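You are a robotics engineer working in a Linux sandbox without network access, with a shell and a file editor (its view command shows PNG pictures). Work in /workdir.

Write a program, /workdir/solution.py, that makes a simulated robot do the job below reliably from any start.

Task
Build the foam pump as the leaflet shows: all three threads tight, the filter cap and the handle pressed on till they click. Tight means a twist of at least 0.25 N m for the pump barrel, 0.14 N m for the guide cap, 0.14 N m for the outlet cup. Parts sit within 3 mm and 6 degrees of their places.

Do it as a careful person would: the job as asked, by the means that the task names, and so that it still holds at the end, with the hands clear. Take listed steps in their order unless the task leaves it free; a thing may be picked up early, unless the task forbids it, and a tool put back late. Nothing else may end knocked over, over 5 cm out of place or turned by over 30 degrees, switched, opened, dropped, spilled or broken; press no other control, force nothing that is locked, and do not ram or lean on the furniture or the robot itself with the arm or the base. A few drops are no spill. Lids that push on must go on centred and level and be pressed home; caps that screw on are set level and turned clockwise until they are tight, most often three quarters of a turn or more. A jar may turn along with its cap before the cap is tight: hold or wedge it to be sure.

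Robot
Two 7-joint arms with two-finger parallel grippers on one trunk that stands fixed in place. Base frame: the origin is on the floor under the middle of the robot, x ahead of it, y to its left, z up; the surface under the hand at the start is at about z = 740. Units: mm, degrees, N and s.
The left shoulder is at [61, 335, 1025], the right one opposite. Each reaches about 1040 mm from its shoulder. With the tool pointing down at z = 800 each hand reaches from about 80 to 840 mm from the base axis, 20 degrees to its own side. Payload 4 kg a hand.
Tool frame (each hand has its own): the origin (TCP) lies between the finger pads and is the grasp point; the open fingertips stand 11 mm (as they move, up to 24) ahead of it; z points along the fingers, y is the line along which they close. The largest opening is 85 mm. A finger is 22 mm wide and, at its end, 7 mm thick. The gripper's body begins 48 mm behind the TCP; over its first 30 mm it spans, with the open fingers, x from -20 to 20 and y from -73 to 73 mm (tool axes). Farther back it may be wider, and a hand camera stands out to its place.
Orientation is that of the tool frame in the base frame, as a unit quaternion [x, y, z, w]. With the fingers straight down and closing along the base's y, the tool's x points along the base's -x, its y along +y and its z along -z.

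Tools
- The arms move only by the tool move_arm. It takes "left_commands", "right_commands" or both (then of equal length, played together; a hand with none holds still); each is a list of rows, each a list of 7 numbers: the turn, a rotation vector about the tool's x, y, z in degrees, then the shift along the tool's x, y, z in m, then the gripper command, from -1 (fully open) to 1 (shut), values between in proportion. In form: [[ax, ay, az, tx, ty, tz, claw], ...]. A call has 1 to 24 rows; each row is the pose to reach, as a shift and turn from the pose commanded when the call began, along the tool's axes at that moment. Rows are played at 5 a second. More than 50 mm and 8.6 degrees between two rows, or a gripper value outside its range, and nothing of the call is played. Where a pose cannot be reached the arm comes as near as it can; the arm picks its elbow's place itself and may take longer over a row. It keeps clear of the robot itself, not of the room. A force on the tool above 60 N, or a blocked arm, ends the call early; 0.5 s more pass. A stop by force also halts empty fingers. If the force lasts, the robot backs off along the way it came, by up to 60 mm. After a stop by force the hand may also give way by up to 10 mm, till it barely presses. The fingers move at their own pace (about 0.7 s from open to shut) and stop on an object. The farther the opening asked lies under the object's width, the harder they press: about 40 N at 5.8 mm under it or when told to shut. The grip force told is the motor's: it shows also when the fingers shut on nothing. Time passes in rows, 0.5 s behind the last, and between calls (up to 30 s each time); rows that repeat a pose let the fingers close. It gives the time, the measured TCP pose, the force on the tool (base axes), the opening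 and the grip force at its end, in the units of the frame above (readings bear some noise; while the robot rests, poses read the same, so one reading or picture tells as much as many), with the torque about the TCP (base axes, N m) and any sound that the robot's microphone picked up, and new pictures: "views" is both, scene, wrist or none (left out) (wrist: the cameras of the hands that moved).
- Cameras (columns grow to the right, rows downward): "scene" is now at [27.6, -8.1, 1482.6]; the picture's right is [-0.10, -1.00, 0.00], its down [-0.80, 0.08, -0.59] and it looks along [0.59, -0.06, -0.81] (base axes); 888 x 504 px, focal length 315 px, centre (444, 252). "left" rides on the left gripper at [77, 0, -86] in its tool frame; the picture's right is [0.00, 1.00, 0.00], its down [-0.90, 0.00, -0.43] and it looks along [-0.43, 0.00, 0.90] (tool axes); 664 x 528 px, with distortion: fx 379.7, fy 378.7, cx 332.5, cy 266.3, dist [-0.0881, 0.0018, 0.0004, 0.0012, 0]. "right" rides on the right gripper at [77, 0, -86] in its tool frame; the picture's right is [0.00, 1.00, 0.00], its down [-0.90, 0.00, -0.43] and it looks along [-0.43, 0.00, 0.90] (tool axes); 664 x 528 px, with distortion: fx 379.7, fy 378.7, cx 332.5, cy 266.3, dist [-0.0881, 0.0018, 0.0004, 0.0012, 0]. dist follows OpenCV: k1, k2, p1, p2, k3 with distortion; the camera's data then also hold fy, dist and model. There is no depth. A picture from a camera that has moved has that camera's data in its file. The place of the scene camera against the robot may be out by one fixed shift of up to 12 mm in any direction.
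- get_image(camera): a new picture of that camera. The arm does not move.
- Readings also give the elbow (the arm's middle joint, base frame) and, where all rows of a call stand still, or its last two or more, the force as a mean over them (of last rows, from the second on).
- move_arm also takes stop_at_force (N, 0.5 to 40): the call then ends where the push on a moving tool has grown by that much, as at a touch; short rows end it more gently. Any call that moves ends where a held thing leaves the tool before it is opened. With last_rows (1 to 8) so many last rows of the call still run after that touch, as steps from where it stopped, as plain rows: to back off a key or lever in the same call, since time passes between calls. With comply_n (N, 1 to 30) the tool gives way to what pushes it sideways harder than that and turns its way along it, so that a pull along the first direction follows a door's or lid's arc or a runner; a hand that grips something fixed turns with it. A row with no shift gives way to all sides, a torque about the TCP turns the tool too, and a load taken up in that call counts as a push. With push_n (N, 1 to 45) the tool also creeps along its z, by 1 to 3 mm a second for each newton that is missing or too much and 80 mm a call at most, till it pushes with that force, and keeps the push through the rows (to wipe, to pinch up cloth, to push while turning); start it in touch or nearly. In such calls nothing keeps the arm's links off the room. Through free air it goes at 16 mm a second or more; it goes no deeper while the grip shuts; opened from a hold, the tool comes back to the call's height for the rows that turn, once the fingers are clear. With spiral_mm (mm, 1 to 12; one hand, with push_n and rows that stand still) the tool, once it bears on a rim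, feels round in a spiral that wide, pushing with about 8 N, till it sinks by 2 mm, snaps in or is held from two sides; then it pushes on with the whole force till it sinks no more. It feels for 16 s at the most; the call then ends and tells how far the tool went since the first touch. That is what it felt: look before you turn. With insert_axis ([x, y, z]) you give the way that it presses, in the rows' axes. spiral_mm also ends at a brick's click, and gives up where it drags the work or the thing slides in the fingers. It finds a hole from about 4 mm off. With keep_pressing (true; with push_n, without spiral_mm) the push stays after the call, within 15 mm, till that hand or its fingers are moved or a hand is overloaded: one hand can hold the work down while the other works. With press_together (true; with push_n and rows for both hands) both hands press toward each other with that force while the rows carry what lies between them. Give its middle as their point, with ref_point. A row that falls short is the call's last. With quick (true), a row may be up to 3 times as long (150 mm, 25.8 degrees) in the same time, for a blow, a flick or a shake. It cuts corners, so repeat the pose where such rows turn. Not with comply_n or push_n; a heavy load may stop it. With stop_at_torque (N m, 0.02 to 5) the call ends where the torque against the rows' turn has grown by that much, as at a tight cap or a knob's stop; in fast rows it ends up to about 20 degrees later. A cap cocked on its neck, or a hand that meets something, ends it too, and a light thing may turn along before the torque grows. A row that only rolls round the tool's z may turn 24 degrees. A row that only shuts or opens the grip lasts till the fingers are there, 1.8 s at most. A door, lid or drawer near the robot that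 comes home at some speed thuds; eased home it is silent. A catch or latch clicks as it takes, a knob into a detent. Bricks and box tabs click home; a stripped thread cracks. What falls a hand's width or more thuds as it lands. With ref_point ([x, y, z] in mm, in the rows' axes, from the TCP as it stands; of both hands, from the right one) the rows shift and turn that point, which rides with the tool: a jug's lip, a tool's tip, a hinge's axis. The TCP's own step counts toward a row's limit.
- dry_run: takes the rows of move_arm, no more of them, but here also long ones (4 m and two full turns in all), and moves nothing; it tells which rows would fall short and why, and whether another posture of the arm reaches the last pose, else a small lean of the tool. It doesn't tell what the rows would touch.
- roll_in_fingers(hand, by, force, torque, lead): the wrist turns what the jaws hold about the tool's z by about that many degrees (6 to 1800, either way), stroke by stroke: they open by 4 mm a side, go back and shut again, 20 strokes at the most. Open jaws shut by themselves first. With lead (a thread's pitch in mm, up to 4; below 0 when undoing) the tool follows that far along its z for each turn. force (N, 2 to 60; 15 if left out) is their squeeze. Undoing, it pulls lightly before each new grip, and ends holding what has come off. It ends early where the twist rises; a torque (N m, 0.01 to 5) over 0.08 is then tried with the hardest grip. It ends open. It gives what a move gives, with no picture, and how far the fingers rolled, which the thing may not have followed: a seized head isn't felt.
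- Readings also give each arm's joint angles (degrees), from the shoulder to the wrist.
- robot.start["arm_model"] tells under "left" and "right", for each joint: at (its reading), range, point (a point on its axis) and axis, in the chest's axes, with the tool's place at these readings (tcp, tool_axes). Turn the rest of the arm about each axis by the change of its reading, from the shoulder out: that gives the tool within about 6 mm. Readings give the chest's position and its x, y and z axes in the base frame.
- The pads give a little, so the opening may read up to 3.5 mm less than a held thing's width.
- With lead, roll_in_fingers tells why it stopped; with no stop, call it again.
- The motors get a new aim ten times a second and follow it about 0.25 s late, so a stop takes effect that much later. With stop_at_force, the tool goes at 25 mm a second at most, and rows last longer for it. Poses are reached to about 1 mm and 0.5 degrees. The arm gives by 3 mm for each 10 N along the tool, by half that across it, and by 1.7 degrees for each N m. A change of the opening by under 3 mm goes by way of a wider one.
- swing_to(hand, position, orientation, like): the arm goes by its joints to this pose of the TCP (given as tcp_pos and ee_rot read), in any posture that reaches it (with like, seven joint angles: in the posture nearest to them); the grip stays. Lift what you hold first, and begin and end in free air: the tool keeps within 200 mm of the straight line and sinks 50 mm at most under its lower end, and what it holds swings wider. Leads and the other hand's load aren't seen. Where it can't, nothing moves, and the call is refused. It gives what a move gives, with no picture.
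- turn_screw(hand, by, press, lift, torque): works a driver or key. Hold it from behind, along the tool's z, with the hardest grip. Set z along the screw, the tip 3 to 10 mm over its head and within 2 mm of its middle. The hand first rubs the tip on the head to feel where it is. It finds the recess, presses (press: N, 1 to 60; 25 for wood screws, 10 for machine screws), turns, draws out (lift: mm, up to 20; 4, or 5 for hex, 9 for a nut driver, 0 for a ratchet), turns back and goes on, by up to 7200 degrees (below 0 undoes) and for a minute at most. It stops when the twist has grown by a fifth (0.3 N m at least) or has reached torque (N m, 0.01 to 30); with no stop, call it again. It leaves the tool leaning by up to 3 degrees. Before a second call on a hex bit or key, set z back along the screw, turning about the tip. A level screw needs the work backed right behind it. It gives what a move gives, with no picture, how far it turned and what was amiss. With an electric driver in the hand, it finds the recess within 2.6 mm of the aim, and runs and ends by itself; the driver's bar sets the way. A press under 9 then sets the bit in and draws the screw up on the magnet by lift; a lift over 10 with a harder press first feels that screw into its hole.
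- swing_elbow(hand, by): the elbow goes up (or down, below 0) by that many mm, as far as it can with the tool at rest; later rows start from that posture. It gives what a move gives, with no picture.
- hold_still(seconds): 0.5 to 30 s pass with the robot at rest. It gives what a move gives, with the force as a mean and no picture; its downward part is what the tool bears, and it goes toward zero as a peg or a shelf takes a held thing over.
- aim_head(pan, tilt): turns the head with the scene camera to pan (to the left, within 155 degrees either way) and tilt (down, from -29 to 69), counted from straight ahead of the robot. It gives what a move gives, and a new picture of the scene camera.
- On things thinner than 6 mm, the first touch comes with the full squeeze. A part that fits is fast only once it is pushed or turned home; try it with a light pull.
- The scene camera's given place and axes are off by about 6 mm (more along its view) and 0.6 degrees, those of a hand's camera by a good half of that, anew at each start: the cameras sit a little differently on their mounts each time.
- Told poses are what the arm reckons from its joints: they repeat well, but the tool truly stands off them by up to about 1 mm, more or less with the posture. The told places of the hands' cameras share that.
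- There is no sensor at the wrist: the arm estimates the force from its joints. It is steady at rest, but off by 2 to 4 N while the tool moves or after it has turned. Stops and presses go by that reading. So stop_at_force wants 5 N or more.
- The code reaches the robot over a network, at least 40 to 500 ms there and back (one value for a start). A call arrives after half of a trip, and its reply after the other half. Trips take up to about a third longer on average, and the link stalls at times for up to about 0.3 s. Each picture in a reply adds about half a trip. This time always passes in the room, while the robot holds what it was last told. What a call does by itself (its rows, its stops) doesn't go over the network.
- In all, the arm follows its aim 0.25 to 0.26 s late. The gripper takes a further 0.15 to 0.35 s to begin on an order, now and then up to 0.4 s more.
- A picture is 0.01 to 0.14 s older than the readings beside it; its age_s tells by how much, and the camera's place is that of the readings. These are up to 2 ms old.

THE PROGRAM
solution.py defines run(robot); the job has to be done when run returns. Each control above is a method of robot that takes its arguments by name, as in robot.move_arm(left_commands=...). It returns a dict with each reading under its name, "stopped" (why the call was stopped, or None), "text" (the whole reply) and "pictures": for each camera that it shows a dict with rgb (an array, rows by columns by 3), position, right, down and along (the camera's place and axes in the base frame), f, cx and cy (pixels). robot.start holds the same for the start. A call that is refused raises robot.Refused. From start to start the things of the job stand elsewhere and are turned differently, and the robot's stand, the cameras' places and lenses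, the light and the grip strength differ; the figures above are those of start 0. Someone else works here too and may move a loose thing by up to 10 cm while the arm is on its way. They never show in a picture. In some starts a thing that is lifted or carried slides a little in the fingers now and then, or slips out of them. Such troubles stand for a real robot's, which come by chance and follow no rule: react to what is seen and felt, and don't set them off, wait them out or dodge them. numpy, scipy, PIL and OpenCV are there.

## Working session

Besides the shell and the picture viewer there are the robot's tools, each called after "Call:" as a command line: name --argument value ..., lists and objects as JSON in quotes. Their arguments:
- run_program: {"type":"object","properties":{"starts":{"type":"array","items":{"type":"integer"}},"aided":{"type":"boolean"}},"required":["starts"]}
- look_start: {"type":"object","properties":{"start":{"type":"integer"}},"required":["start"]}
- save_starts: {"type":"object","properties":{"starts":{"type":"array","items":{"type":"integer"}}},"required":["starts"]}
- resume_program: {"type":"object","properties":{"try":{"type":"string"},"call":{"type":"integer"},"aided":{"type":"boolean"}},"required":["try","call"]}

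Start 0 reads:
clock: 0.0
left_tcp_pos: [443.6, 120.5, 1043.7]
left_ee_rot: [0.001, 1.0, 0.0, 0.0]
left_wrist_force: [0.0, 0.0, 0.0]
left_moment: [0.0, 0.0, 0.0]
left_grip_width: 85.1
left_gripper_force: 0.1
left_joint angles: [9.4, 20.5, -27.5, 84.3, 9.6, 77.5, 142.6]
left_elbow: [204.1, 312.0, 1420.0]
right_tcp_pos: [481.6, -251.4, 1044.3]
right_ee_rot: [0.001, 1.0, 0.0, -0.001]
right_wrist_force: [0.0, 0.0, 0.0]
right_moment: [0.0, 0.0, 0.0]
right_grip_width: 85.1
right_gripper_force: 0.1
right_joint angles: [-32.0, 33.3, -72.2, 84.9, 31.7, 84.8, 139.7]
right_elbow: [247.1, -457.9, 1380.2]
chest position: [-0.1, 0.1, 1024.9]
chest axes: [[1.0, -0.0002, 0.0], [0.0002, 1.0, 0.0], [0.0, 0.0, 1.0]]
head pan, tilt: [-5.6, 53.7]
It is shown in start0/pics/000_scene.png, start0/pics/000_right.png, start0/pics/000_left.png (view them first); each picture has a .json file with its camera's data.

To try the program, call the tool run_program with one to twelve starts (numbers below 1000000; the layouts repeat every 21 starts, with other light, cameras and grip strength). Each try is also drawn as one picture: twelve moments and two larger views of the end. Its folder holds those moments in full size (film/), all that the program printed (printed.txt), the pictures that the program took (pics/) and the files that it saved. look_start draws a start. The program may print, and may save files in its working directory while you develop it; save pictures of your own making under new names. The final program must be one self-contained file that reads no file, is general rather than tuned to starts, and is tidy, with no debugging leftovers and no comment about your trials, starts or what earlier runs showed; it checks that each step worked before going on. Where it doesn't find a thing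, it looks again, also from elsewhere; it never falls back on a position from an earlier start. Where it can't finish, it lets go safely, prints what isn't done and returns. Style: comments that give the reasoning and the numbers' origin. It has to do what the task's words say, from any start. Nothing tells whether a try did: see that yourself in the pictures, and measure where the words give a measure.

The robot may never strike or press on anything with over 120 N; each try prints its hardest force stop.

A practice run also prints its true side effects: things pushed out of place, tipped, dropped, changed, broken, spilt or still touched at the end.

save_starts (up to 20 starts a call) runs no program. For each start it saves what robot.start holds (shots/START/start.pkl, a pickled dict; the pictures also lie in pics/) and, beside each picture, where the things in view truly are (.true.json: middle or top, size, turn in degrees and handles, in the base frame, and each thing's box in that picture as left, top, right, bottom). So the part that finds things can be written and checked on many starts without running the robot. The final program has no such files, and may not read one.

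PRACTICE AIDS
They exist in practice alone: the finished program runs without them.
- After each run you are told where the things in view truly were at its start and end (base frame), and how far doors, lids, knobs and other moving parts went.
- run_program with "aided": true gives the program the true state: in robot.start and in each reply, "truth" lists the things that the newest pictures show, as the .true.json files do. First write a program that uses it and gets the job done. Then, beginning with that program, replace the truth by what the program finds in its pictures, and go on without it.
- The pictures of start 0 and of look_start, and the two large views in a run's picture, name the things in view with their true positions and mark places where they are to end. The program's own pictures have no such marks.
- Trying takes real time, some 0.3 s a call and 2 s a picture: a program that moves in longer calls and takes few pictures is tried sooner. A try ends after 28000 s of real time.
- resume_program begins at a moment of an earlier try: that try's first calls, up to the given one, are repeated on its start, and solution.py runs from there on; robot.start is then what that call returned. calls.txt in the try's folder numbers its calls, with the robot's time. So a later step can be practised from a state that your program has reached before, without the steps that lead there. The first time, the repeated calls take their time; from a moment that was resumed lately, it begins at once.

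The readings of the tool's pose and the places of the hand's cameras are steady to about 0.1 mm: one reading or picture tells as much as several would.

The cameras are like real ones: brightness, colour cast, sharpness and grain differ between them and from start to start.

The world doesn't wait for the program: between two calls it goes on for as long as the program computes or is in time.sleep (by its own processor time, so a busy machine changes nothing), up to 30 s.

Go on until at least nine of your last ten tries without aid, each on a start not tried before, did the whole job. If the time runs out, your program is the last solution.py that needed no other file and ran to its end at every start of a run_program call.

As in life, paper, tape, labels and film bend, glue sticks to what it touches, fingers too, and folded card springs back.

```bash
cd /workdir; ls -laR . | head -50; cat start0/pics/*.json; nproc; free -g; python3 --version
```

```text
.:
total 16
drwxr-xr-x  4 agent agent 4096 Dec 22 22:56 .
drwxr-xr-x 22 root  root  4096 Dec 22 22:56 ..
drwxr-xr-x  2 agent agent 4096 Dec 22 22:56 pics
drwxr-xr-x  3 agent agent 4096 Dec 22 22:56 start0

./pics:
total 8
drwxr-xr-x 2 agent agent 4096 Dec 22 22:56 .
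drwxr-xr-x 4 agent agent 4096 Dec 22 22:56 ..

./start0:
total 12
drwxr-xr-x 3 agent agent 4096 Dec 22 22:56 .
drwxr-xr-x 4 agent agent 4096 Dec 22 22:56 ..
drwxr-xr-x 2 agent agent 4096 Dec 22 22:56 pics

./start0/pics:
total 1504
drwxr-xr-x 2 agent agent   4096 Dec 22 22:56 .
drwxr-xr-x 3 agent agent   4096 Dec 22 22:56 ..
-rw-r--r-- 1 agent agent    270 Jan  1  1970 000_left.json
-rw-r--r-- 1 agent agent 511937 Jan  1  1970 000_left.png
-rw-r--r-- 1 agent agent    270 Jan  1  1970 000_right.json
-rw-r--r-- 1 agent agent 383659 Jan  1  1970 000_right.png
-rw-r--r-- 1 agent agent    195 Jan  1  1970 000_scene.json
-rw-r--r-- 1 agent agent 620123 Jan  1  1970 000_scene.png
{"position": [366.8, 120.2, 1130.2], "right": [0.0012, 1.0, 0.0009], "down": [0.9025, -0.0015, 0.4308], "along": [0.4308, 0.0003, -0.9025], "f": 379.7, "cx": 332.5, "cy": 266.3, "fy": 378.7, "dist": [-0.0881, 0.0018, 0.0004, 0.0012, 0], "model": "radial", "age_s": 0.02}{"position": [405.5, -250.7, 1130.0], "right": [0.0015, 1.0, 0.0009], "down": [0.9033, -0.0018, 0.429], "along": [0.4291, 0.0001, -0.9033], "f": 379.7, "cx": 332.5, "cy": 266.3, "fy": 378.7, "dist": [-0.0881, 0.0018, 0.0004, 0.0012, 0], "model": "radial", "age_s": 0.03}{"position": [27.6, -8.1, 1482.6], "right": [-0.0976, -0.9952, 0.0], "down": [-0.8023, 0.0787, -0.5917], "along": [0.5889, -0.0578, -0.8062], "f": 315.4, "cx": 444.0, "cy": 252.0, "age_s": 0.046}2
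               total        used        free      shared  buff/cache   available
Mem:               3           0           3           0           0           3
Swap:              0           0           0
Python 3.13.15
```

View /workdir/start0/pics/000_scene.png

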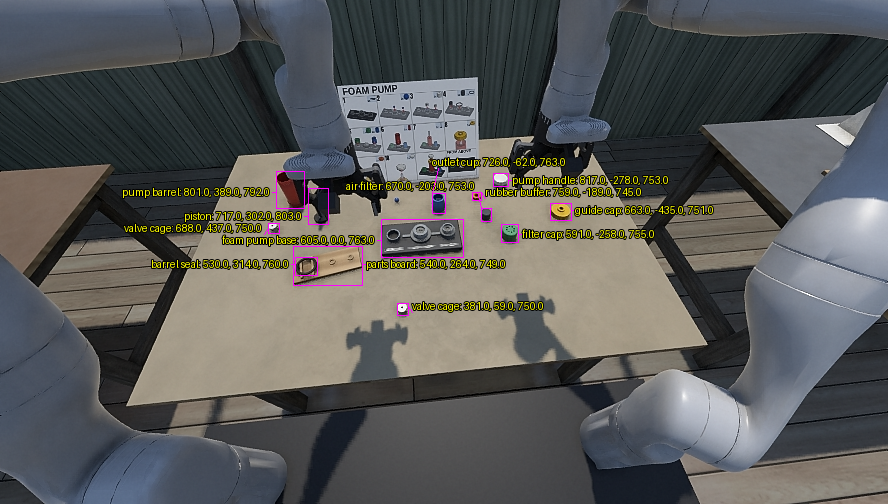

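View /workdir/start0/pics/000_right.png

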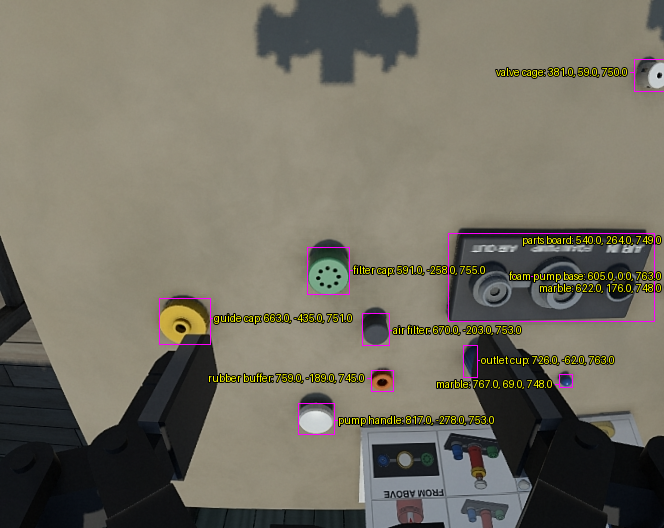

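View /workdir/start0/pics/000_left.png

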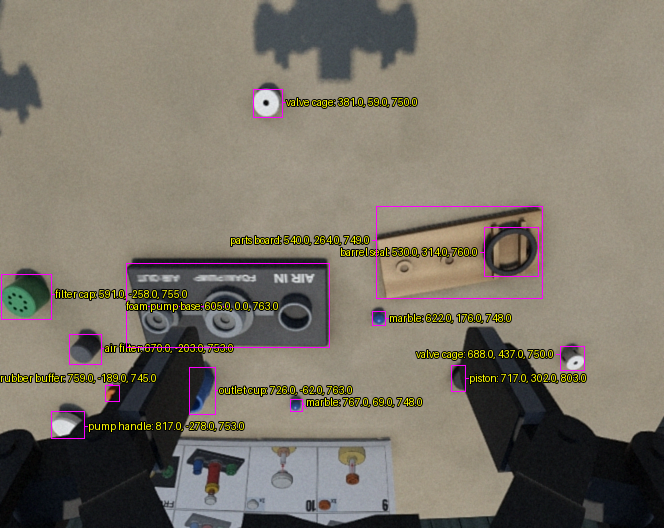

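Call:
save_starts --starts '[0,1,2,3,4,5,6,7,8,9,10,11,12,13,14,15,16,17,18,19]'

```text
shots/0: start.pkl, pics/000_scene.true.json, pics/000_right.true.json, pics/000_left.true.json
shots/1: start.pkl, pics/000_scene.true.json, pics/000_right.true.json, pics/000_left.true.json
shots/2: start.pkl, pics/000_scene.true.json, pics/000_right.true.json, pics/000_left.true.json
shots/3: start.pkl, pics/000_scene.true.json, pics/000_right.true.json, pics/000_left.true.json
shots/4: start.pkl, pics/000_scene.true.json, pics/000_right.true.json, pics/000_left.true.json
shots/5: start.pkl, pics/000_scene.true.json, pics/000_right.true.json, pics/000_left.true.json
shots/6: start.pkl, pics/000_scene.true.json, pics/000_right.true.json, pics/000_left.true.json
shots/7: start.pkl, pics/000_scene.true.json, pics/000_right.true.json, pics/000_left.true.json
shots/8: start.pkl, pics/000_scene.true.json, pics/000_right.true.json, pics/000_left.true.json
shots/9: start.pkl, pics/000_scene.true.json, pics/000_right.true.json, pics/000_left.true.json
shots/10: start.pkl, pics/000_scene.true.json, pics/000_right.true.json, pics/000_left.true.json
shots/11: start.pkl, pics/000_scene.true.json, pics/000_right.true.json, pics/000_left.true.json
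shots/12: start.pkl, pics/000_scene.true.json, pics/000_right.true.json, pics/000_left.true.json
shots/13: start.pkl, pics/000_scene.true.json, pics/000_right.true.json, pics/000_left.true.json
shots/14: start.pkl, pics/000_scene.true.json, pics/000_right.true.json, pics/000_left.true.json
shots/15: start.pkl, pics/000_scene.true.json, pics/000_right.true.json, pics/000_left.true.json
shots/16: start.pkl, pics/000_scene.true.json, pics/000_right.true.json, pics/000_left.true.json
shots/17: start.pkl, pics/000_scene.true.json, pics/000_right.true.json, pics/000_left.true.json
shots/18: start.pkl, pics/000_scene.true.json, pics/000_right.true.json, pics/000_left.true.json
shots/19: start.pkl, pics/000_scene.true.json, pics/000_right.true.json, pics/000_left.true.json
```

```bash
cd /workdir; ls shots/0 shots/0/pics; cat shots/0/pics/000_scene.true.json; echo; python3 -c "
import pickle
d=pickle.load(open('shots/0/start.pkl','rb'))
for k,v in d.items():
    if k=='pictures':
        for c,p in v.items(): print(c,{a:(b if a!='rgb' else b.shape) for a,b in p.items()})
    else: print(k,repr(v))
"
```

```text
shots/0:
pics
start.pkl

shots/0/pics:
000_left.json
000_left.png
000_left.true.json
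000_right.json
000_right.png
000_right.true.json
000_scene.json
000_scene.png
000_scene.true.json
{"time_s": 0.0, "things": [{"name": "marble", "centre": [767.0, 69.0, 748.0], "size": [16.0, 16.0, 16.0], "yaw": 15.0, "tilt": 0, "foot_top_z": [740.0, 756.0]}, {"name": "valve cage", "centre": [381.0, 59.0, 750.0], "size": [24.0, 24.0, 19.0], "yaw": -19.0, "tilt": 0, "foot_top_z": [740.0, 759.0], "box": [397, 303, 408, 315]}, {"name": "marble", "centre": [622.0, 176.0, 748.0], "size": [16.0, 16.0, 16.0], "yaw": 131.0, "tilt": 0, "foot_top_z": [740.0, 756.0]}, {"name": "valve cage", "centre": [688.0, 437.0, 750.0], "size": [24.0, 24.0, 19.0], "yaw": 89.0, "tilt": 0, "foot_top_z": [740.0, 759.0], "box": [268, 223, 279, 233]}, {"name": "barrel seal", "centre": [530.0, 314.0, 760.0], "size": [57.0, 57.0, 5.0], "yaw": -79.0, "tilt": 0, "foot_top_z": [758.0, 763.0], "box": [295, 257, 317, 275]}, {"name": "piston", "centre": [717.0, 302.0, 803.0], "size": [43.0, 43.0, 125.0], "yaw": -171.0, "tilt": 0, "foot_top_z": [740.0, 865.0], "box": [308, 188, 328, 224]}, {"name": "rubber buffer", "centre": [759.0, -189.0, 745.0], "size": [28.0, 28.0, 11.0], "yaw": 134.0, "tilt": 0, "foot_top_z": [740.0, 751.0], "box": [472, 192, 481, 200]}, {"name": "air filter", "centre": [670.0, -203.0, 753.0], "size": [30.0, 30.0, 26.0], "yaw": -135.0, "tilt": 0, "foot_top_z": [740.0, 766.0], "box": [481, 208, 491, 221]}, {"name": "pump barrel", "centre": [801.0, 389.0, 792.0], "size": [56.0, 56.0, 105.0], "yaw": -133.0, "tilt": 0, "foot_top_z": [740.0, 845.0], "box": [276, 171, 304, 208]}, {"name": "guide cap", "centre": [663.0, -435.0, 751.0], "size": [59.0, 59.0, 22.0], "yaw": 148.0, "tilt": 0, "foot_top_z": [740.0, 762.0], "box": [550, 203, 571, 220]}, {"name": "pump handle", "centre": [817.0, -278.0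, 753.0], "size": [48.0, 48.0, 27.0], "yaw": -179.0, "tilt": 0, "foot_top_z": [740.0, 767.0], "box": [493, 173, 508, 186]}, {"name": "outlet cup", "centre": [726.0, -62.0, 763.0], "size": [42.0, 42.0, 47.0], "yaw": 117.0, "tilt": 0, "foot_top_z": [740.0, 787.0], "box": [432, 193, 445, 213]}, {"name": "filter cap", "centre": [591.0, -258.0, 755.0], "size": [45.0, 45.0, 30.0], "yaw": 94.0, "tilt": 0, "foot_top_z": [740.0, 770.0], "box": [501, 224, 518, 242]}, {"name": "parts board", "centre": [540.0, 264.0, 749.0], "size": [180.0, 76.0, 18.0], "yaw": -79.0, "tilt": 0, "foot_top_z": [740.0, 758.0], "box": [293, 246, 362, 285]}, {"name": "foam pump base", "centre": [605.0, 0.0, 763.0], "size": [230.0, 110.0, 45.0], "yaw": -90.0, "tilt": 0, "foot_top_z": [740.0, 785.0], "box": [381, 219, 463, 257]}]}
stopped None
text 'clock: 0.0\nleft_tcp_pos: [443.6, 120.5, 1043.7]\nleft_ee_rot: [0.001, 1.0, 0.0, 0.0]\nleft_wrist_force: [0.0, 0.0, 0.0]\nleft_moment: [0.0, 0.0, 0.0]\nleft_grip_width: 85.1\nleft_gripper_force: 0.1\nleft_joint angles: [9.4, 20.5, -27.5, 84.3, 9.6, 77.5, 142.6]\nleft_elbow: [204.1, 312.0, 1420.0]\nright_tcp_pos: [481.6, -251.4, 1044.3]\nright_ee_rot: [0.001, 1.0, 0.0, -0.001]\nright_wrist_force: [0.0, 0.0, 0.0]\nright_moment: [0.0, 0.0, 0.0]\nright_grip_width: 85.1\nright_gripper_force: 0.1\nright_joint angles: [-32.0, 33.3, -72.2, 84.9, 31.7, 84.8, 139.7]\nright_elbow: [247.1, -457.9, 1380.2]\nchest position: [-0.1, 0.1, 1024.9]\nchest axes: [[1.0, -0.0002, 0.0], [0.0002, 1.0, 0.0], [0.0, 0.0, 1.0]]\nhead pan, tilt: [-5.6, 53.7]'
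clock 0.0
left_tcp_pos [443.6, 120.5, 1043.7]
left_ee_rot [0.001, 1.0, 0.0, 0.0]
left_wrist_force [0.0, 0.0, 0.0]
left_moment [0.0, 0.0, 0.0]
left_grip_width 85.1
left_gripper_force 0.1
left_joint angles [9.4, 20.5, -27.5, 84.3, 9.6, 77.5, 142.6]
left_elbow [204.1, 312.0, 1420.0]
right_tcp_pos [481.6, -251.4, 1044.3]
right_ee_rot [0.001, 1.0, 0.0, -0.001]
right_wrist_force [0.0, 0.0, 0.0]
right_moment [0.0, 0.0, 0.0]
right_grip_width 85.1
right_gripper_force 0.1
right_joint angles [-32.0, 33.3, -72.2, 84.9, 31.7, 84.8, 139.7]
right_elbow [247.1, -457.9, 1380.2]
chest position [-0.1, 0.1, 1024.9]
chest axes [[1.0, -0.0002, 0.0], [0.0002, 1.0, 0.0], [0.0, 0.0, 1.0]]
head pan, tilt [-5.6, 53.7]
scene {'position': array([  27.6,   -8.1, 1482.6]), 'right': array([-0.0976, -0.9952,  0.    ]), 'down': array([-0.8023,  0.0787, -0.5917]), 'along': array([ 0.5889, -0.0578, -0.8062]), 'f': 315.4, 'cx': 444.0, 'cy': 252.0, 'age_s': 0.046, 'rgb': (504, 888, 3)}
right {'position': array([ 405.5, -250.7, 1130. ]), 'right': array([1.5e-03, 1.0e+00, 9.0e-04]), 'down': array([ 0.9033, -0.0018,  0.429 ]), 'along': array([ 4.291e-01,  1.000e-04, -9.033e-01]), 'f': 379.7, 'cx': 332.5, 'cy': 266.3, 'fy': 378.7, 'dist': array([-0.0881,  0.0018,  0.0004,  0.0012,  0.    ]), 'model': 'radial', 'age_s': 0.03, 'rgb': (528, 664, 3)}
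left {'position': array([ 366.8,  120.2, 1130.2]), 'right': array([1.2e-03, 1.0e+00, 9.0e-04]), 'down': array([ 0.9025, -0.0015,  0.4308]), 'along': array([ 4.308e-01,  3.000e-04, -9.025e-01]), 'f': 379.7, 'cx': 332.5, 'cy': 266.3, 'fy': 378.7, 'dist': array([-0.0881,  0.0018,  0.0004,  0.0012,  0.    ]), 'model': 'radial', 'age_s': 0.02, 'rgb': (528, 664, 3)}
arm_model {'left': {'at': [9.36, 20.5, -27.52, 84.26, 9.55, 77.54, 142.59], 'range': [[-175.0, 175.0], [-126.0, 126.0], [-175.0, 175.0], [2.0, 145.0], [-175.0, 175.0], [-117.0, 117.0], [-175.0, 175.0]], 'point': [[60.0, 330.0, -128.4], [60.9, 335.3, 0.0], [134.6, 329.6, 197.1], [203.7, 312.5, 395.1], [361.6, 183.6, 351.3], [443.7, 120.6, 328.4], [443.6, 120.4, 161.0]], 'axis': [[0.0, 0.0, -1.0], [0.1626, 0.9867, 0.0], [0.3456, -0.057, 0.9367], [0.5713, 0.8047, -0.1618], [0.7753, -0.5937, -0.2155], [0.6081, 0.7939, 0.0002], [0.0004, 0.0, -1.0]], 'slides': [False, False, False, False, False, False, False], 'tcp': [443.7, 120.4, 18.9], 'tool_axes': [[-1.0, 0.0007, -0.0004], [0.0007, 1.0, 0.0], [0.0004, 0.0, -1.0]]}, 'right': {'at': [-31.99, 33.35, -72.22, 84.87, 31.67, 84.77, 139.65], 'range': [[-175.0, 175.0], [-126.0, 126.0], [-175.0, 175.0], [2.0, 145.0], [-175.0, 175.0], [-117.0, 117.0], [-175.0, 175.0]], 'point': [[60.0, -330.0, -128.4], [57.2, -334.6, 0.0], [151.9, -401.2, 175.7], [246.7, -458.2, 354.8], [401.7, -319.6, 338.9], [482.1, -251.3, 329.1], [481.7, -251.2, 161.6]], 'axis': [[0.0, 0.0, 1.0], [0.5298, 0.8481, 0.0], [-0.4662, 0.2912, -0.8353], [-0.5129, 0.6803, 0.5235], [-0.7596, -0.6438, 0.0925], [-0.6465, 0.7629, 0.0008], [0.0016, 0.0003, 1.0]], 'slides': [False, False, False, False, False, False, False], 'tcp': [481.5, -251.3, 19.6], 'tool_axes': [[-1.0, 0.0012, 0.0016], [0.0012, 1.0, -0.0003], [-0.0016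, -0.0003, -1.0]]}}
```

Call:
save_starts --starts '[20]'

```text
shots/20: start.pkl, pics/000_scene.true.json, pics/000_right.true.json, pics/000_left.true.json
```

```bash
cd /workdir; python3 -c "
import json,pickle
for s in range(21):
    T={}
    l=[]
    for c in ['scene','left','right']:
        for t in json.load(open(f'shots/{s}/pics/000_{c}.true.json'))['things']:
            k=(t['name'],tuple(t['centre']))
            T[k]=t
    d=pickle.load(open(f'shots/{s}/start.pkl','rb'))
    print(s, d['left_tcp_pos'], d['right_tcp_pos'], d['head pan, tilt'], d['chest position'])
    print('   ', '; '.join(f\"{t['name'].split()[-1] if t['name'] not in('filter cap','guide cap') else t['name'][:6]} {int(t['centre'][0])},{int(t['centre'][1])},{int(t['foot_top_z'][0])}\"+(f\" y{t['yaw']} {t['size']}\" if t['name'] in('parts board','foam pump base') else '')+(f' T{t[\"tilt\"]}' if t['tilt'] else '') for t in T.values()))
"
python3 -c "
from PIL import Image
ims=[Image.open(f'/workdir/shots/{s}/pics/000_scene.png') for s in range(1,7)]
W=Image.new('RGB',(888*2,504*3))
for i,m in enumerate(ims): W.paste(m,((i%2)*888,(i//2)*504))
W.save('/tmp/m.png')
"
```

```text
0 [443.6, 120.5, 1043.7] [481.6, -251.4, 1044.3] [-5.6, 53.7] [-0.1, 0.1, 1024.9]
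    marble 767,69,740; cage 381,59,740; marble 622,176,740; cage 688,437,740; seal 530,314,758; piston 717,302,740; buffer 759,-189,740; filter 670,-203,740; barrel 801,389,740; guide  663,-435,740; handle 817,-278,740; cup 726,-62,740; filter 591,-258,740; board 540,264,740 y-79.0 [180.0, 76.0, 18.0]; base 605,0,740 y-90.0 [230.0, 110.0, 45.0]
1 [431.0, 160.2, 1084.3] [492.2, -230.7, 1043.7] [-4.1, 51.4] [0.0, -0.1, 1024.9]
    marble 732,160,740; cage 678,336,740; marble 467,120,740; cage 389,203,740; seal 530,295,758; piston 827,263,740; buffer 368,-346,740; filter 608,-328,740; barrel 649,194,740; guide  571,-211,740; handle 762,-369,740; cup 678,-233,740; filter 751,-61,740; board 538,244,740 y-81.0 [180.0, 76.0, 18.0]; base 605,0,740 y-90.0 [230.0, 110.0, 45.0]
2 [447.1, 107.6, 1039.4] [411.8, -205.0, 1081.7] [-7.4, 52.0] [-0.0, -0.0, 1024.7]
    marble 799,130,740; cage 727,-41,740; marble 739,26,740; cage 737,305,740; seal 444,218,758; piston 722,95,740; buffer 573,-388,740; filter 778,-181,740; barrel 729,200,740; guide  435,-72,740; handle 435,-511,740; cup 526,-284,740; filter 668,-314,740; board 441,167,740 y-93.0 [180.0, 76.0, 18.0]; base 605,-100,740 y-90.0 [230.0, 110.0, 45.0]
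3 [441.0, 128.9, 1083.2] [479.1, -256.1, 1084.0] [-3.3, 50.6] [-0.1, -0.1, 1024.7]
    marble 461,66,740; cage 435,134,740; marble 663,129,740; cage 436,275,740; seal 559,230,758; piston 724,290,740; buffer 590,-349,740; filter 622,-244,740; barrel 884,210,740; guide  705,-274,740; handle 473,-318,740; cup 504,-193,740; filter 735,-146,740; board 560,179,740 y-89.0 [180.0, 76.0, 18.0]; base 605,-50,740 y-90.0 [230.0, 110.0, 45.0]
4 [375.6, 15.8, 999.7] [495.5, -434.8, 1005.3] [-5.6, 54.0] [0.1, 0.1, 1025.0]
    marble 507,-45,740; cage 509,-102,740; marble 525,352,740; cage 743,-100,740; seal 483,265,758; piston 742,320,740; buffer 605,-428,740; filter 491,-229,740; barrel 638,208,740; guide  335,-366,740; handle 409,-135,740; cup 568,-319,740; filter 678,-250,740; base 605,-50,740 y-90.0 [230.0, 110.0, 45.0]; board 507,220,740 y-62.0 [180.0, 76.0, 18.0]
5 [427.2, 169.9, 1080.5] [506.5, -197.7, 1042.0] [8.4, 54.7] [-0.0, 0.0, 1024.8]
    marble 734,221,740; cage 733,71,740; marble 475,436,740; cage 736,329,740; seal 570,380,758; piston 367,153,740; buffer 677,-308,740; filter 752,-168,740; barrel 647,540,740; guide  455,47,740; handle 551,-174,740; cup 676,-175,740; filter 696,-94,740; base 605,100,740 y-90.0 [230.0, 110.0, 45.0]; board 563,329,740 y-97.0 [180.0, 76.0, 18.0]
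6 [508.8, 190.4, 1036.0] [468.4, -275.7, 1020.5] [0.1, 52.8] [-0.2, -0.1, 1024.8]
    marble 458,159,740; cage 708,245,740; marble 466,-77,740; cage 414,13,740; seal 565,249,758; piston 546,391,740; buffer 611,-237,740; filter 408,-167,740; barrel 715,69,740; guide  487,3,740; handle 705,-172,740; cup 589,-476,740; filter 726,-48,740; board 570,198,740 y-85.0 [180.0, 76.0, 18.0]; base 605,-50,740 y-90.0 [230.0, 110.0, 45.0]
7 [452.8, 78.8, 1049.3] [453.0, -299.6, 1092.2] [-6.3, 51.6] [-0.1, -0.1, 1024.8]
    marble 534,131,740; cage 669,142,740; marble 661,363,740; cage 476,-23,740; seal 443,256,758; piston 751,57,740; buffer 505,-395,740; filter 886,-335,740; barrel 599,260,740; guide  766,-269,740; handle 493,-314,740; cup 583,-519,740; filter 658,-335,740; board 465,210,740 y-65.0 [180.0, 76.0, 18.0]; base 655,-50,740 y-90.0 [230.0, 110.0, 45.0]
8 [517.7, 353.4, 1009.3] [437.4, -142.2, 1075.9] [3.6, 54.1] [-0.2, -0.1, 1024.7]
    marble 718,263,740; cage 728,76,740; marble 456,370,740; cage 661,349,740; seal 583,358,758; piston 757,339,740; buffer 726,-81,740; filter 528,-157,740; barrel 708,498,740; guide  399,113,740; handle 444,-127,740; cup 678,-388,740; filter 361,-195,740; board 569,309,740 y-106.0 [180.0, 76.0, 18.0]; base 605,50,740 y-90.0 [230.0, 110.0, 45.0]
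9 [518.9, 160.3, 1038.2] [465.5, -280.7, 1038.0] [-9.9, 52.3] [0.1, 0.1, 1024.7]
    marble 455,267,740; cage 718,264,740; marble 494,26,740; cage 747,312,740; seal 604,233,758; piston 722,-6,740; buffer 690,-211,740; filter 608,-361,740; barrel 820,335,740; guide  557,-452,740; handle 433,-459,740; cup 689,-304,740; filter 443,-181,740; board 595,183,740 y-100.0 [180.0, 76.0, 18.0]; base 605,-50,740 y-90.0 [230.0, 110.0, 45.0]
10 [505.4, 370.5, 1024.0] [530.4, -117.8, 1007.3] [-3.3, 53.6] [-0.1, -0.0, 1024.7]
    marble 460,151,740; cage 790,245,740; marble 686,5,740; cage 622,347,740; seal 483,400,758; piston 682,226,740; buffer 540,-136,740; filter 721,75,740; barrel 690,329,740; guide  429,65,740; handle 407,-377,740; cup 621,-229,740; filter 419,-32,740; board 499,351,740 y-72.0 [180.0, 76.0, 18.0]; base 605,50,740 y-90.0 [230.0, 110.0, 45.0]; leaflet 922,-1,740
11 [374.7, 37.1, 1034.2] [534.4, -359.2, 1000.6] [-7.2, 49.8] [-0.1, 0.0, 1024.8]
    cage 663,105,740; marble 486,-20,740; cage 505,-209,740; seal 485,257,758; piston 740,-74,740; buffer 607,-450,740; filter 853,-346,740; barrel 664,208,740; guide  597,-351,740; handle 753,-461,740; cup 541,-433,740; filter 747,-249,740; base 605,-100,740 y-90.0 [230.0, 110.0, 45.0]; board 506,211,740 y-66.0 [180.0, 76.0, 18.0]
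12 [485.7, 244.3, 1022.4] [443.3, -124.0, 1077.7] [1.8, 53.3] [0.0, -0.0, 1024.7]
    marble 480,229,740; cage 784,394,740; marble 460,149,740; cage 607,158,740; seal 566,335,758; piston 754,181,740; buffer 490,77,740; filter 392,-308,740; barrel 779,257,740; guide  374,-38,740; handle 569,-290,740; cup 658,-256,740; filter 687,-327,740; board 571,284,740 y-85.0 [180.0, 76.0, 18.0]; base 605,0,740 y-90.0 [230.0, 110.0, 45.0]
13 [508.5, 190.9, 1049.7] [498.6, -216.8, 1047.4] [-0.6, 54.4] [-0.0, -0.1, 1024.8]
    cage 548,79,740; cage 747,98,740; seal 518,391,758; piston 475,65,740; buffer 705,-128,740; filter 799,56,740; barrel 752,253,740; guide  615,-157,740; handle 384,-81,740; cup 713,-349,740; filter 619,-256,740; board 547,349,740 y-56.0 [180.0, 76.0, 18.0]; base 655,50,740 y-90.0 [230.0, 110.0, 45.0]
14 [436.6, 143.7, 1076.1] [493.7, -322.5, 1017.8] [3.9, 51.4] [-0.0, -0.0, 1025.0]
    marble 493,1,740; cage 501,-45,740; marble 686,431,740; cage 688,211,740; seal 491,324,758; piston 602,190,740; buffer 768,-208,740; filter 443,-216,740; barrel 787,116,740; guide  515,-176,740; handle 662,-414,740; cup 666,-181,740; filter 692,-308,740; board 498,273,740 y-82.0 [180.0, 76.0, 18.0]; base 655,0,740 y-90.0 [230.0, 110.0, 45.0]
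15 [443.5, 121.3, 1079.5] [422.6, -181.2, 1081.6] [-3.8, 52.6] [0.1, -0.1, 1024.7]
    marble 462,101,740; cage 606,350,740; marble 685,77,740; cage 596,278,740; seal 511,305,758; piston 759,301,740; buffer 485,-132,740; filter 580,-422,740; barrel 624,181,740; guide  532,-213,740; handle 376,-372,740; cup 651,-167,740; filter 690,-240,740; board 513,254,740 y-89.0 [180.0, 76.0, 18.0]; base 605,0,740 y-90.0 [230.0, 110.0, 45.0]
16 [489.5, 236.0, 990.9] [531.4, -113.5, 997.3] [17.0, 57.2] [0.1, -0.1, 1024.8]
    marble 683,349,740; cage 711,494,740; marble 812,379,740; cage 633,259,740; seal 450,350,758; piston 554,496,740; buffer 699,84,740; filter 856,-180,740; barrel 716,190,740; guide  342,-161,740; handle 576,-223,740; cup 453,-176,740; filter 604,-131,740; board 442,300,740 y-99.0 [180.0, 76.0, 18.0]; base 605,100,740 y-90.0 [230.0, 110.0, 45.0]; leaflet 893,100,740
17 [522.6, 148.4, 1004.3] [415.8, -196.7, 1077.3] [-0.1, 53.5] [-0.1, 0.1, 1024.7]
    marble 438,319,740; cage 456,250,740; marble 480,-64,740; cage 788,71,740; seal 548,332,758; piston 737,262,740; buffer 718,6,740; filter 646,-119,740; barrel 773,189,740; guide  580,-176,740; handle 343,-291,740; cup 455,141,740; filter 651,-379,740; base 605,50,740 y-90.0 [230.0, 110.0, 45.0]; board 574,288,740 y-60.0 [180.0, 76.0, 18.0]
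18 [521.4, 153.5, 1000.9] [538.2, -288.6, 983.7] [-6.6, 55.0] [-0.2, -0.1, 1024.7]
    marble 639,133,740; cage 641,191,740; marble 494,30,740; cage 541,369,740; seal 403,218,758; piston 679,347,740; buffer 515,-200,740; filter 341,-297,740; barrel 714,-40,740; guide  554,-266,740; handle 730,-194,740; cup 398,-374,740; filter 740,-536,740; board 430,175,740 y-58.0 [180.0, 76.0, 18.0]; base 605,-50,740 y-90.0 [230.0, 110.0, 45.0]; leaflet 914,62,740
19 [436.9, 143.9, 1052.2] [487.0, -241.6, 1050.0] [-7.2, 49.3] [-0.2, -0.1, 1024.9]
    marble 683,270,740; cage 697,368,740; marble 487,106,740; cage 726,308,740; seal 616,245,758; piston 799,-54,740; buffer 592,-290,740; filter 551,-68,740; barrel 729,165,740; guide  799,-179,740; handle 799,-296,740; cup 526,-148,740; filter 753,-505,740; board 617,194,740 y-89.0 [180.0, 76.0, 18.0]; base 655,-50,740 y-90.0 [230.0, 110.0, 45.0]
20 [516.5, 169.2, 1029.2] [413.5, -201.9, 1082.5] [0.0, 49.4] [0.1, -0.0, 1024.9]
    marble 517,85,740; cage 880,282,740; marble 789,341,740; cage 548,240,740; seal 683,332,758; piston 833,215,740; buffer 529,-84,740; filter 458,-120,740; barrel 700,463,740; guide  772,-70,740; handle 588,-274,740; cup 461,-436,740; filter 734,-231,740; base 655,50,740 y-90.0 [230.0, 110.0, 45.0]; board 673,282,740 y-102.0 [180.0, 76.0, 18.0]
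```

View /tmp/m.png

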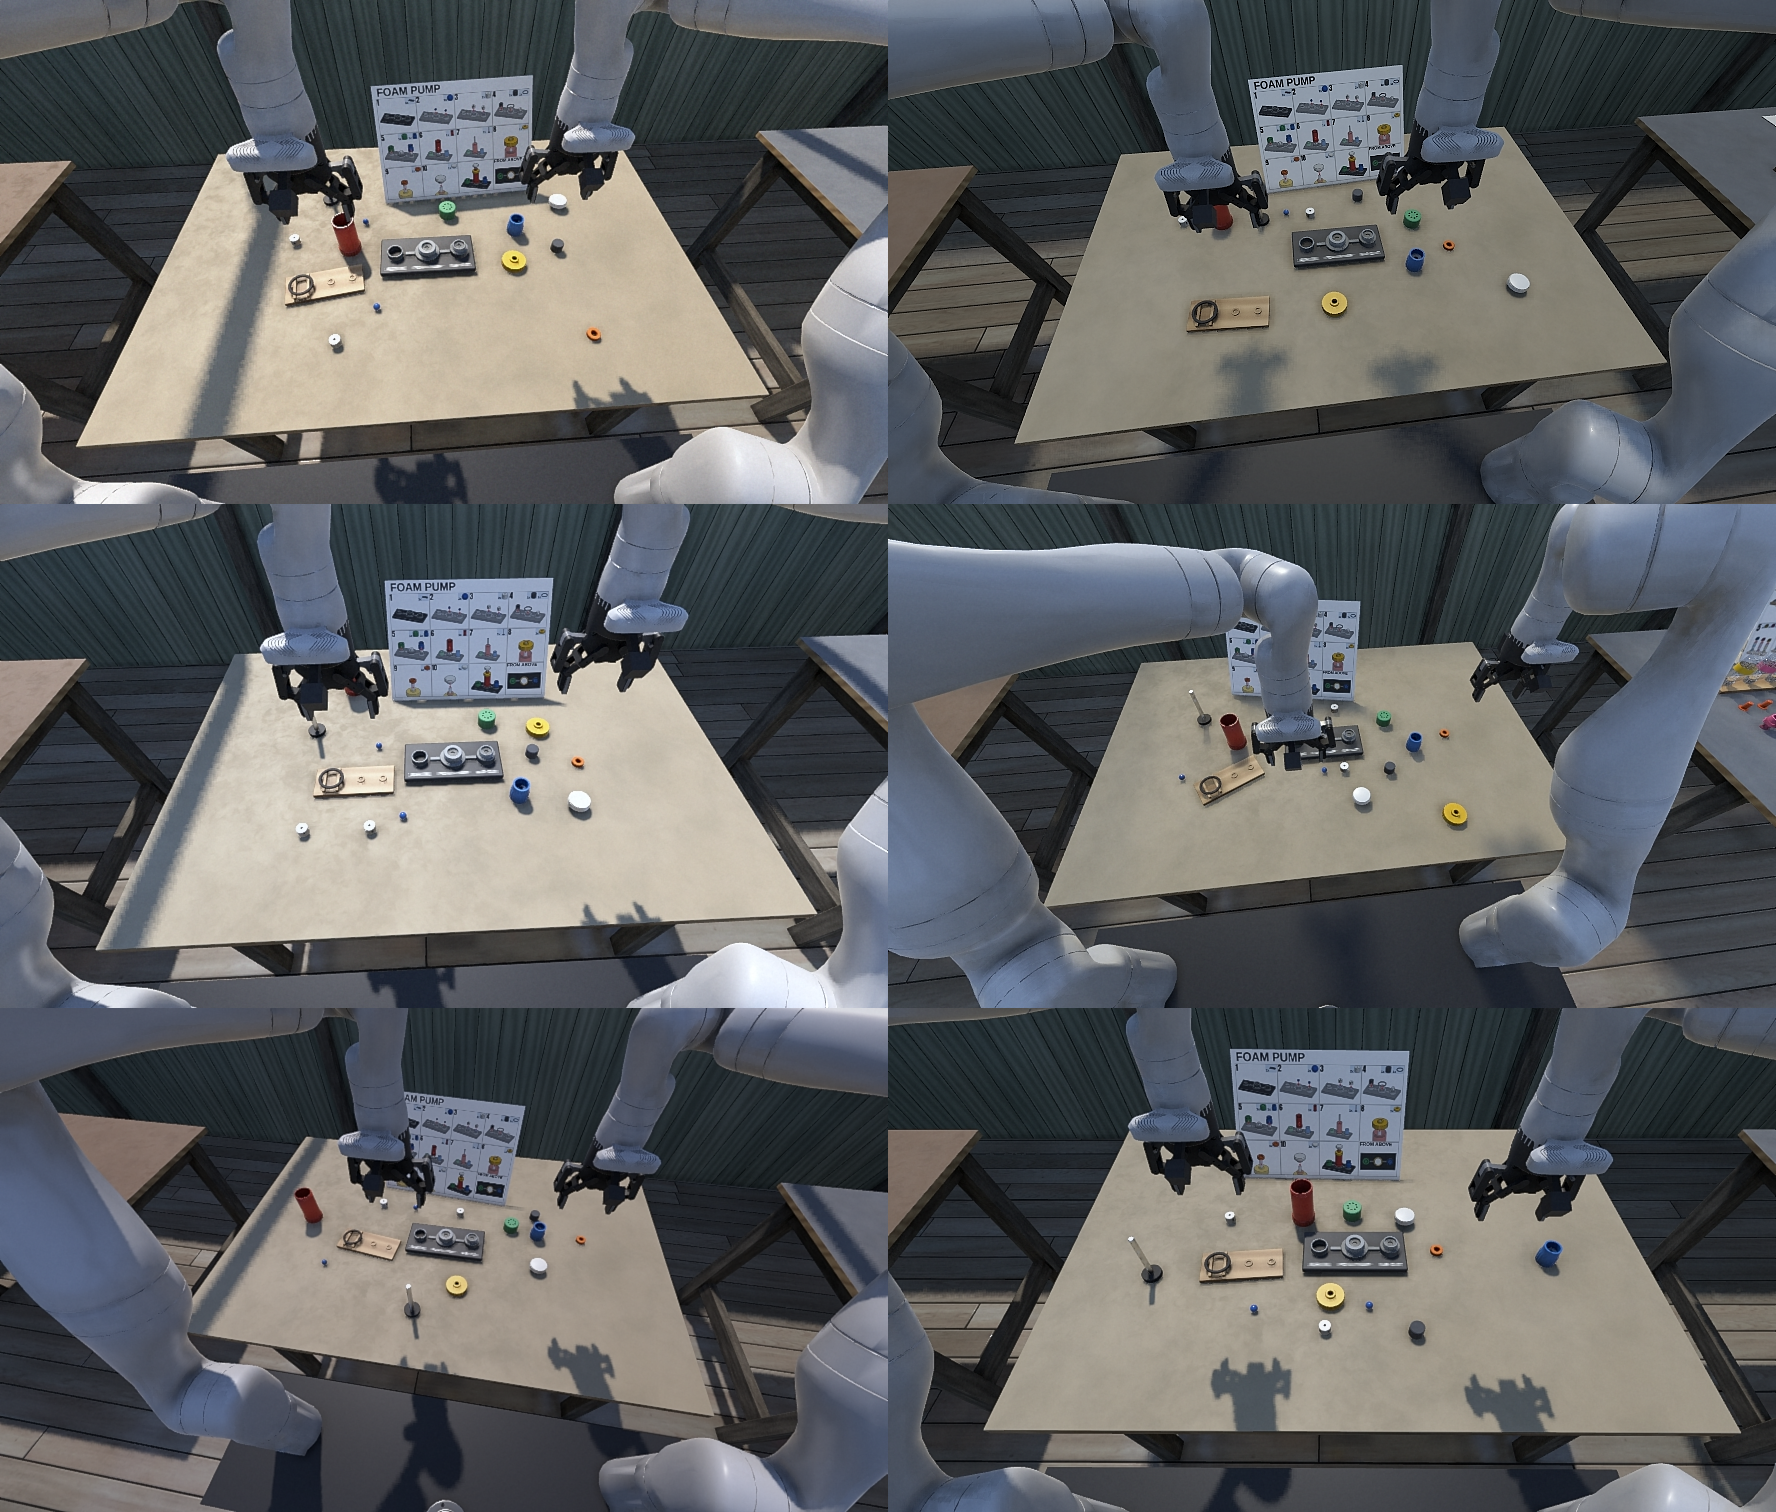

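```bash
mkdir -p /workdir/dev && cd /workdir/dev && cat > lib0.py <<'EOF'
import numpy as np, pickle
from scipy.spatial.transform import Rotation as Rot
CAM_P=np.array([77.,0,-86]); CAM_A=np.array([-0.43,0,0.903])
DOWN=np.array([[-1.,0,0],[0,1,0],[0,0,-1]])
def Rz(a): return Rot.from_euler('z',a,degrees=True).as_matrix()
def Ry(a): return Rot.from_euler('y',a,degrees=True).as_matrix()
def Rx(a): return Rot.from_euler('x',a,degrees=True).as_matrix()
class Bot:
    def __init__(s,robot):
        s.r=robot; s.last=robot.start; s.claw={'left':-1.,'right':-1.}; s.n=0
    def pose(s,h):
        return np.array(s.last[h+'_tcp_pos']),Rot.from_quat(s.last[h+'_ee_rot']).as_matrix()
    def go(s,h,p,R=None,claw=None,step=45.,views='none',**kw):
        while True:
            p0,R0=s.pose(h)
            if R is None: R=R0
            if claw is not None: s.claw[h]=claw
            d=R0.T@(np.array(p,float)-p0); rv=np.degrees(Rot.from_matrix(R0.T@R).as_rotvec())
            n=max(1,int(np.ceil(np.linalg.norm(d)/step)),int(np.ceil(np.linalg.norm(rv)/8)))
            rows=[[*(rv*i/n),*(d*i/n/1000),s.claw[h]] for i in range(1,min(n,24)+1)]
            rows=[[float(x) for x in r] for r in rows]
            s.last=s.r.move_arm(**{h+'_commands':rows},views=views if n<=24 else 'none',**kw)
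            if s.last['stopped']: print('STOP',s.last['stopped'])
            if n<=24 or s.last['stopped']: break
        p1,R1=s.pose(h)
        print(h,'->',np.round(p,1),'err',np.round(p1-p,1),round(np.degrees(Rot.from_matrix(R.T@R1).magnitude()),2),s.last[h+'_joint angles'])
        return s.last
    def camgo(s,h,c,R,**kw):
        return s.go(h,np.array(c,float)-R@CAM_P,R,views='wrist',**kw)
EOF
cat > e1.py <<'EOF'
def run(robot):
    b=Bot(robot)
    r=b.go('right',[480,-400,1050])
    print(r['text']); print(r.keys())
    R=Ry(-58)@DOWN
    b.go('left',[560,60,1050],R)
    b.camgo('left',[640,0,940],R)
    for z in (1000,920,860):
        for y in (110,0,-90):
            b.camgo('left',[735,y,z+10],R if z>880 else Ry(-50)@DOWN)
    b.go('left',[600,0,1050],R)
    b.camgo('left',[540,0,950],DOWN)
    b.camgo('left',[540,0,920],DOWN)
    b.camgo('left',[530,-70,900],DOWN)
    b.camgo('left',[530,70,900],DOWN)
    b.camgo('left',[470,300,900],DOWN)
EOF
cat lib0.py e1.py > ../solution.py
python3 - <<'EOF'
import numpy as np,json
c=json.load(open('/workdir/shots/0/pics/000_scene.json'))
def ray(u,v): return np.array(c['along'])+np.array(c['right'])*(u-c['cx'])/c['f']+np.array(c['down'])*(v-c['cy'])/c['f']
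for u,v in [(479,180),(390,184),(128,404),(706,346),(238,154),(590,137)]:
    d=ray(u,v);print(np.array(c['position'])+d*(740-c['position'][2])/d[2])
for u,v in [(338,86),(478,78)]:
    d=ray(u,v);print([np.round(np.array(c['position'])+d*(x-c['position'][0])/d[0]) for x in (880,920,960)])
EOF
```

```text
[ 869.88867892 -214.13375239  740.        ]
[879.57771385  96.53532687 740.        ]
[231.75511761 656.83778649 740.        ]
[ 230.68983963 -658.87269674  740.        ]
[1103.80699938  669.35179069  740.        ]
[1079.33018166 -696.26940394  740.        ]
[array([ 880.,  184., 1079.]), array([ 920.,  193., 1060.]), array([ 960.,  202., 1041.])]
[array([ 880., -182., 1082.]), array([ 920., -190., 1063.]), array([ 960., -199., 1044.])]
```

Call:
run_program --starts '[0]' --aided true

```text
start 0: the program ran to its end; ended at 43 s after 18 calls; force stops 0; side effects: none; picture: runs/003_start0/film.png
truly, at the start (base frame, mm): marble middle [767.0, 69.0, 748.0], turned 15.0 degrees; valve cage middle [381.0, 59.0, 750.0], turned -19.0 degrees; marble middle [622.0, 176.0, 748.0], turned 131.0 degrees; valve cage middle [688.0, 437.0, 750.0], turned 89.0 degrees; barrel seal middle [530.0, 314.0, 760.0], turned -79.0 degrees; piston middle [717.0, 302.0, 803.0], turned -171.0 degrees; rubber buffer middle [759.0, -189.0, 745.0], turned 134.0 degrees; air filter middle [670.0, -203.0, 753.0], turned -135.0 degrees; pump barrel middle [801.0, 389.0, 792.0], turned -133.0 degrees; guide cap middle [663.0, -435.0, 751.0], turned 148.0 degrees; pump handle middle [817.0, -278.0, 753.0], turned -179.0 degrees; outlet cup middle [726.0, -62.0, 763.0], turned 117.0 degrees; filter cap middle [591.0, -258.0, 755.0], turned 94.0 degrees; parts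 board middle [540.0, 264.0, 749.0], turned -79.0 degrees; foam pump base middle [605.0, 0.0, 763.0], turned -90.0 degrees
truly, at the end (base frame, mm): marble middle [767.0, 69.0, 748.0], turned 15.0 degrees; valve cage middle [381.0, 59.0, 750.0], turned -19.0 degrees; marble middle [622.0, 176.0, 748.0], turned 131.0 degrees; barrel seal middle [530.0, 314.0, 760.0], turned -79.0 degrees; piston middle [717.0, 302.0, 803.0], turned -171.0 degrees; rubber buffer middle [759.0, -189.0, 745.0], turned 134.0 degrees; air filter middle [670.0, -203.0, 753.0], turned -135.0 degrees; pump barrel middle [801.0, 389.0, 792.0], turned -133.0 degrees; guide cap middle [663.0, -435.0, 751.0], turned 148.0 degrees; pump handle middle [817.0, -278.0, 753.0], turned -179.0 degrees; outlet cup middle [726.0, -62.0, 763.0], turned 117.0 degrees; filter cap middle [591.0, -258.0, 755.0], turned 94.0 degrees; parts board middle [540.0, 264.0, 749.0], turned -79.0 degrees; foam pump base middle [605.0, 0.0, 763.0], turned -90.0 degrees
_force: [-0.3, 1.2, 0.5]
right_moment: [-0.06, -0.03, -0.04]
right_grip_width: 85.1
right_gripper_force: 0.1
right_joint angles: [-53.5, 34.5, -75.8, 84.6, 33.1, 86.5, 158.2]
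right_elbow: [190.1, -523.1, 1374.9]
right joints allow a turn about the tool's z of: [360.0, -40.0]
chest position: [-0.1, 0.1, 1024.9]
chest axes: [[1.0, 0.0, 0.0], [0.0, 1.0, 0.0], [0.0, 0.0, 1.0]]
head pan, tilt: [-5.6, 53.7]
dict_keys(['stopped', 'text', 'clock', 'left_tcp_pos', 'left_ee_rot', 'left_wrist_force', 'left_moment', 'left_grip_width', 'left_gripper_force', 'left_joint angles', 'left_elbow', 'right_tcp_pos', 'right_ee_rot', 'right_wrist_force', 'right_moment', 'right_grip_width', 'right_gripper_force', 'right_joint angles', 'right_elbow', "right joints allow a turn about the tool's z of", 'chest position', 'chest axes', 'head pan, tilt', 'truth', 'pictures'])
left -> [ 560   60 1050] err [0.  0.3 0.1] 0.16 [41.4, 17.9, -8.9, 114.5, 89.9, 42.1, 60.7]
left -> [753.7   0.  959.7] err [ 0.1 -0.1 -0.1] 0.1 [34.5, 45.4, -5.0, 83.5, 93.2, 33.6, 66.9]
left -> [ 848.7  110.  1029.7] err [ 0.1 -2.4  1.1] 0.11 [17.2, 43.9, -10.7, 72.2, 76.6, 25.7, 97.6]
left -> [ 848.7    0.  1029.7] err [ 0.1  1.3 -1.6] 0.46 [26.5, 51.2, -13.1, 58.0, 71.5, 37.4, 102.6]
left -> [ 848.7  -90.  1029.7] err [-1.4 -1.  -0. ] 0.47 [33.9, 60.0, -15.7, 39.2, 66.8, 46.8, 110.7]
left -> [848.7 110.  949.7] err [1.1 1.2 1.6] 0.32 [22.4, 49.0, -0.2, 77.2, 96.1, 19.3, 71.6]
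left -> [848.7   0.  949.7] err [0.5 1.3 1.2] 0.3 [29.4, 55.4, -5.8, 63.3, 80.1, 30.7, 87.2]
left -> [848.7 -90.  949.7] err [ 0.1  1.2 -0.2] 0.43 [34.9, 63.7, -10.7, 45.3, 71.9, 40.9, 98.6]
left -> [850.4 110.  873.7] err [ 0.7 -2.9 -0.7] 0.37 [18.5, 55.9, -6.5, 71.5, 80.6, 20.7, 90.0]
left -> [850.4   0.  873.7] err [0.3 1.6 1. ] 0.13 [25.6, 62.2, -12.3, 57.3, 71.7, 32.8, 99.2]
left -> [850.4 -90.  873.7] err [-1.2  0.  -0.4] 0.37 [32.6, 70.6, -16.1, 38.5, 65.8, 42.9, 107.9]
left -> [ 600    0 1050] err [ 0.  -2.1  0.7] 0.15 [44.6, 26.0, -7.5, 101.1, 83.6, 44.0, 68.5]
left -> [617.   0. 864.] err [0.7 1.7 0.4] 0.38 [17.9, 59.6, -35.9, 50.8, 31.6, 77.0, 134.1]
left -> [617.   0. 834.] err [-0.2 -0.3  1.2] 0.26 [17.8, 61.7, -35.5, 52.2, 31.9, 74.1, 133.7]
left -> [607. -70. 814.] err [ 1.5  0.7 -0.1] 0.26 [26.2, 67.2, -34.0, 42.1, 32.2, 76.9, 131.1]
left -> [607.  70. 814.] err [-1.6 -0.8 -1.1] 0.32 [9.6, 57.7, -35.3, 66.8, 32.5, 65.0, 134.8]
left -> [547. 300. 814.] err [-0.1  0.6 -0.4] 0.26 [-19.4, 46.1, -37.6, 95.2, 34.6, 50.7, 147.5]
```

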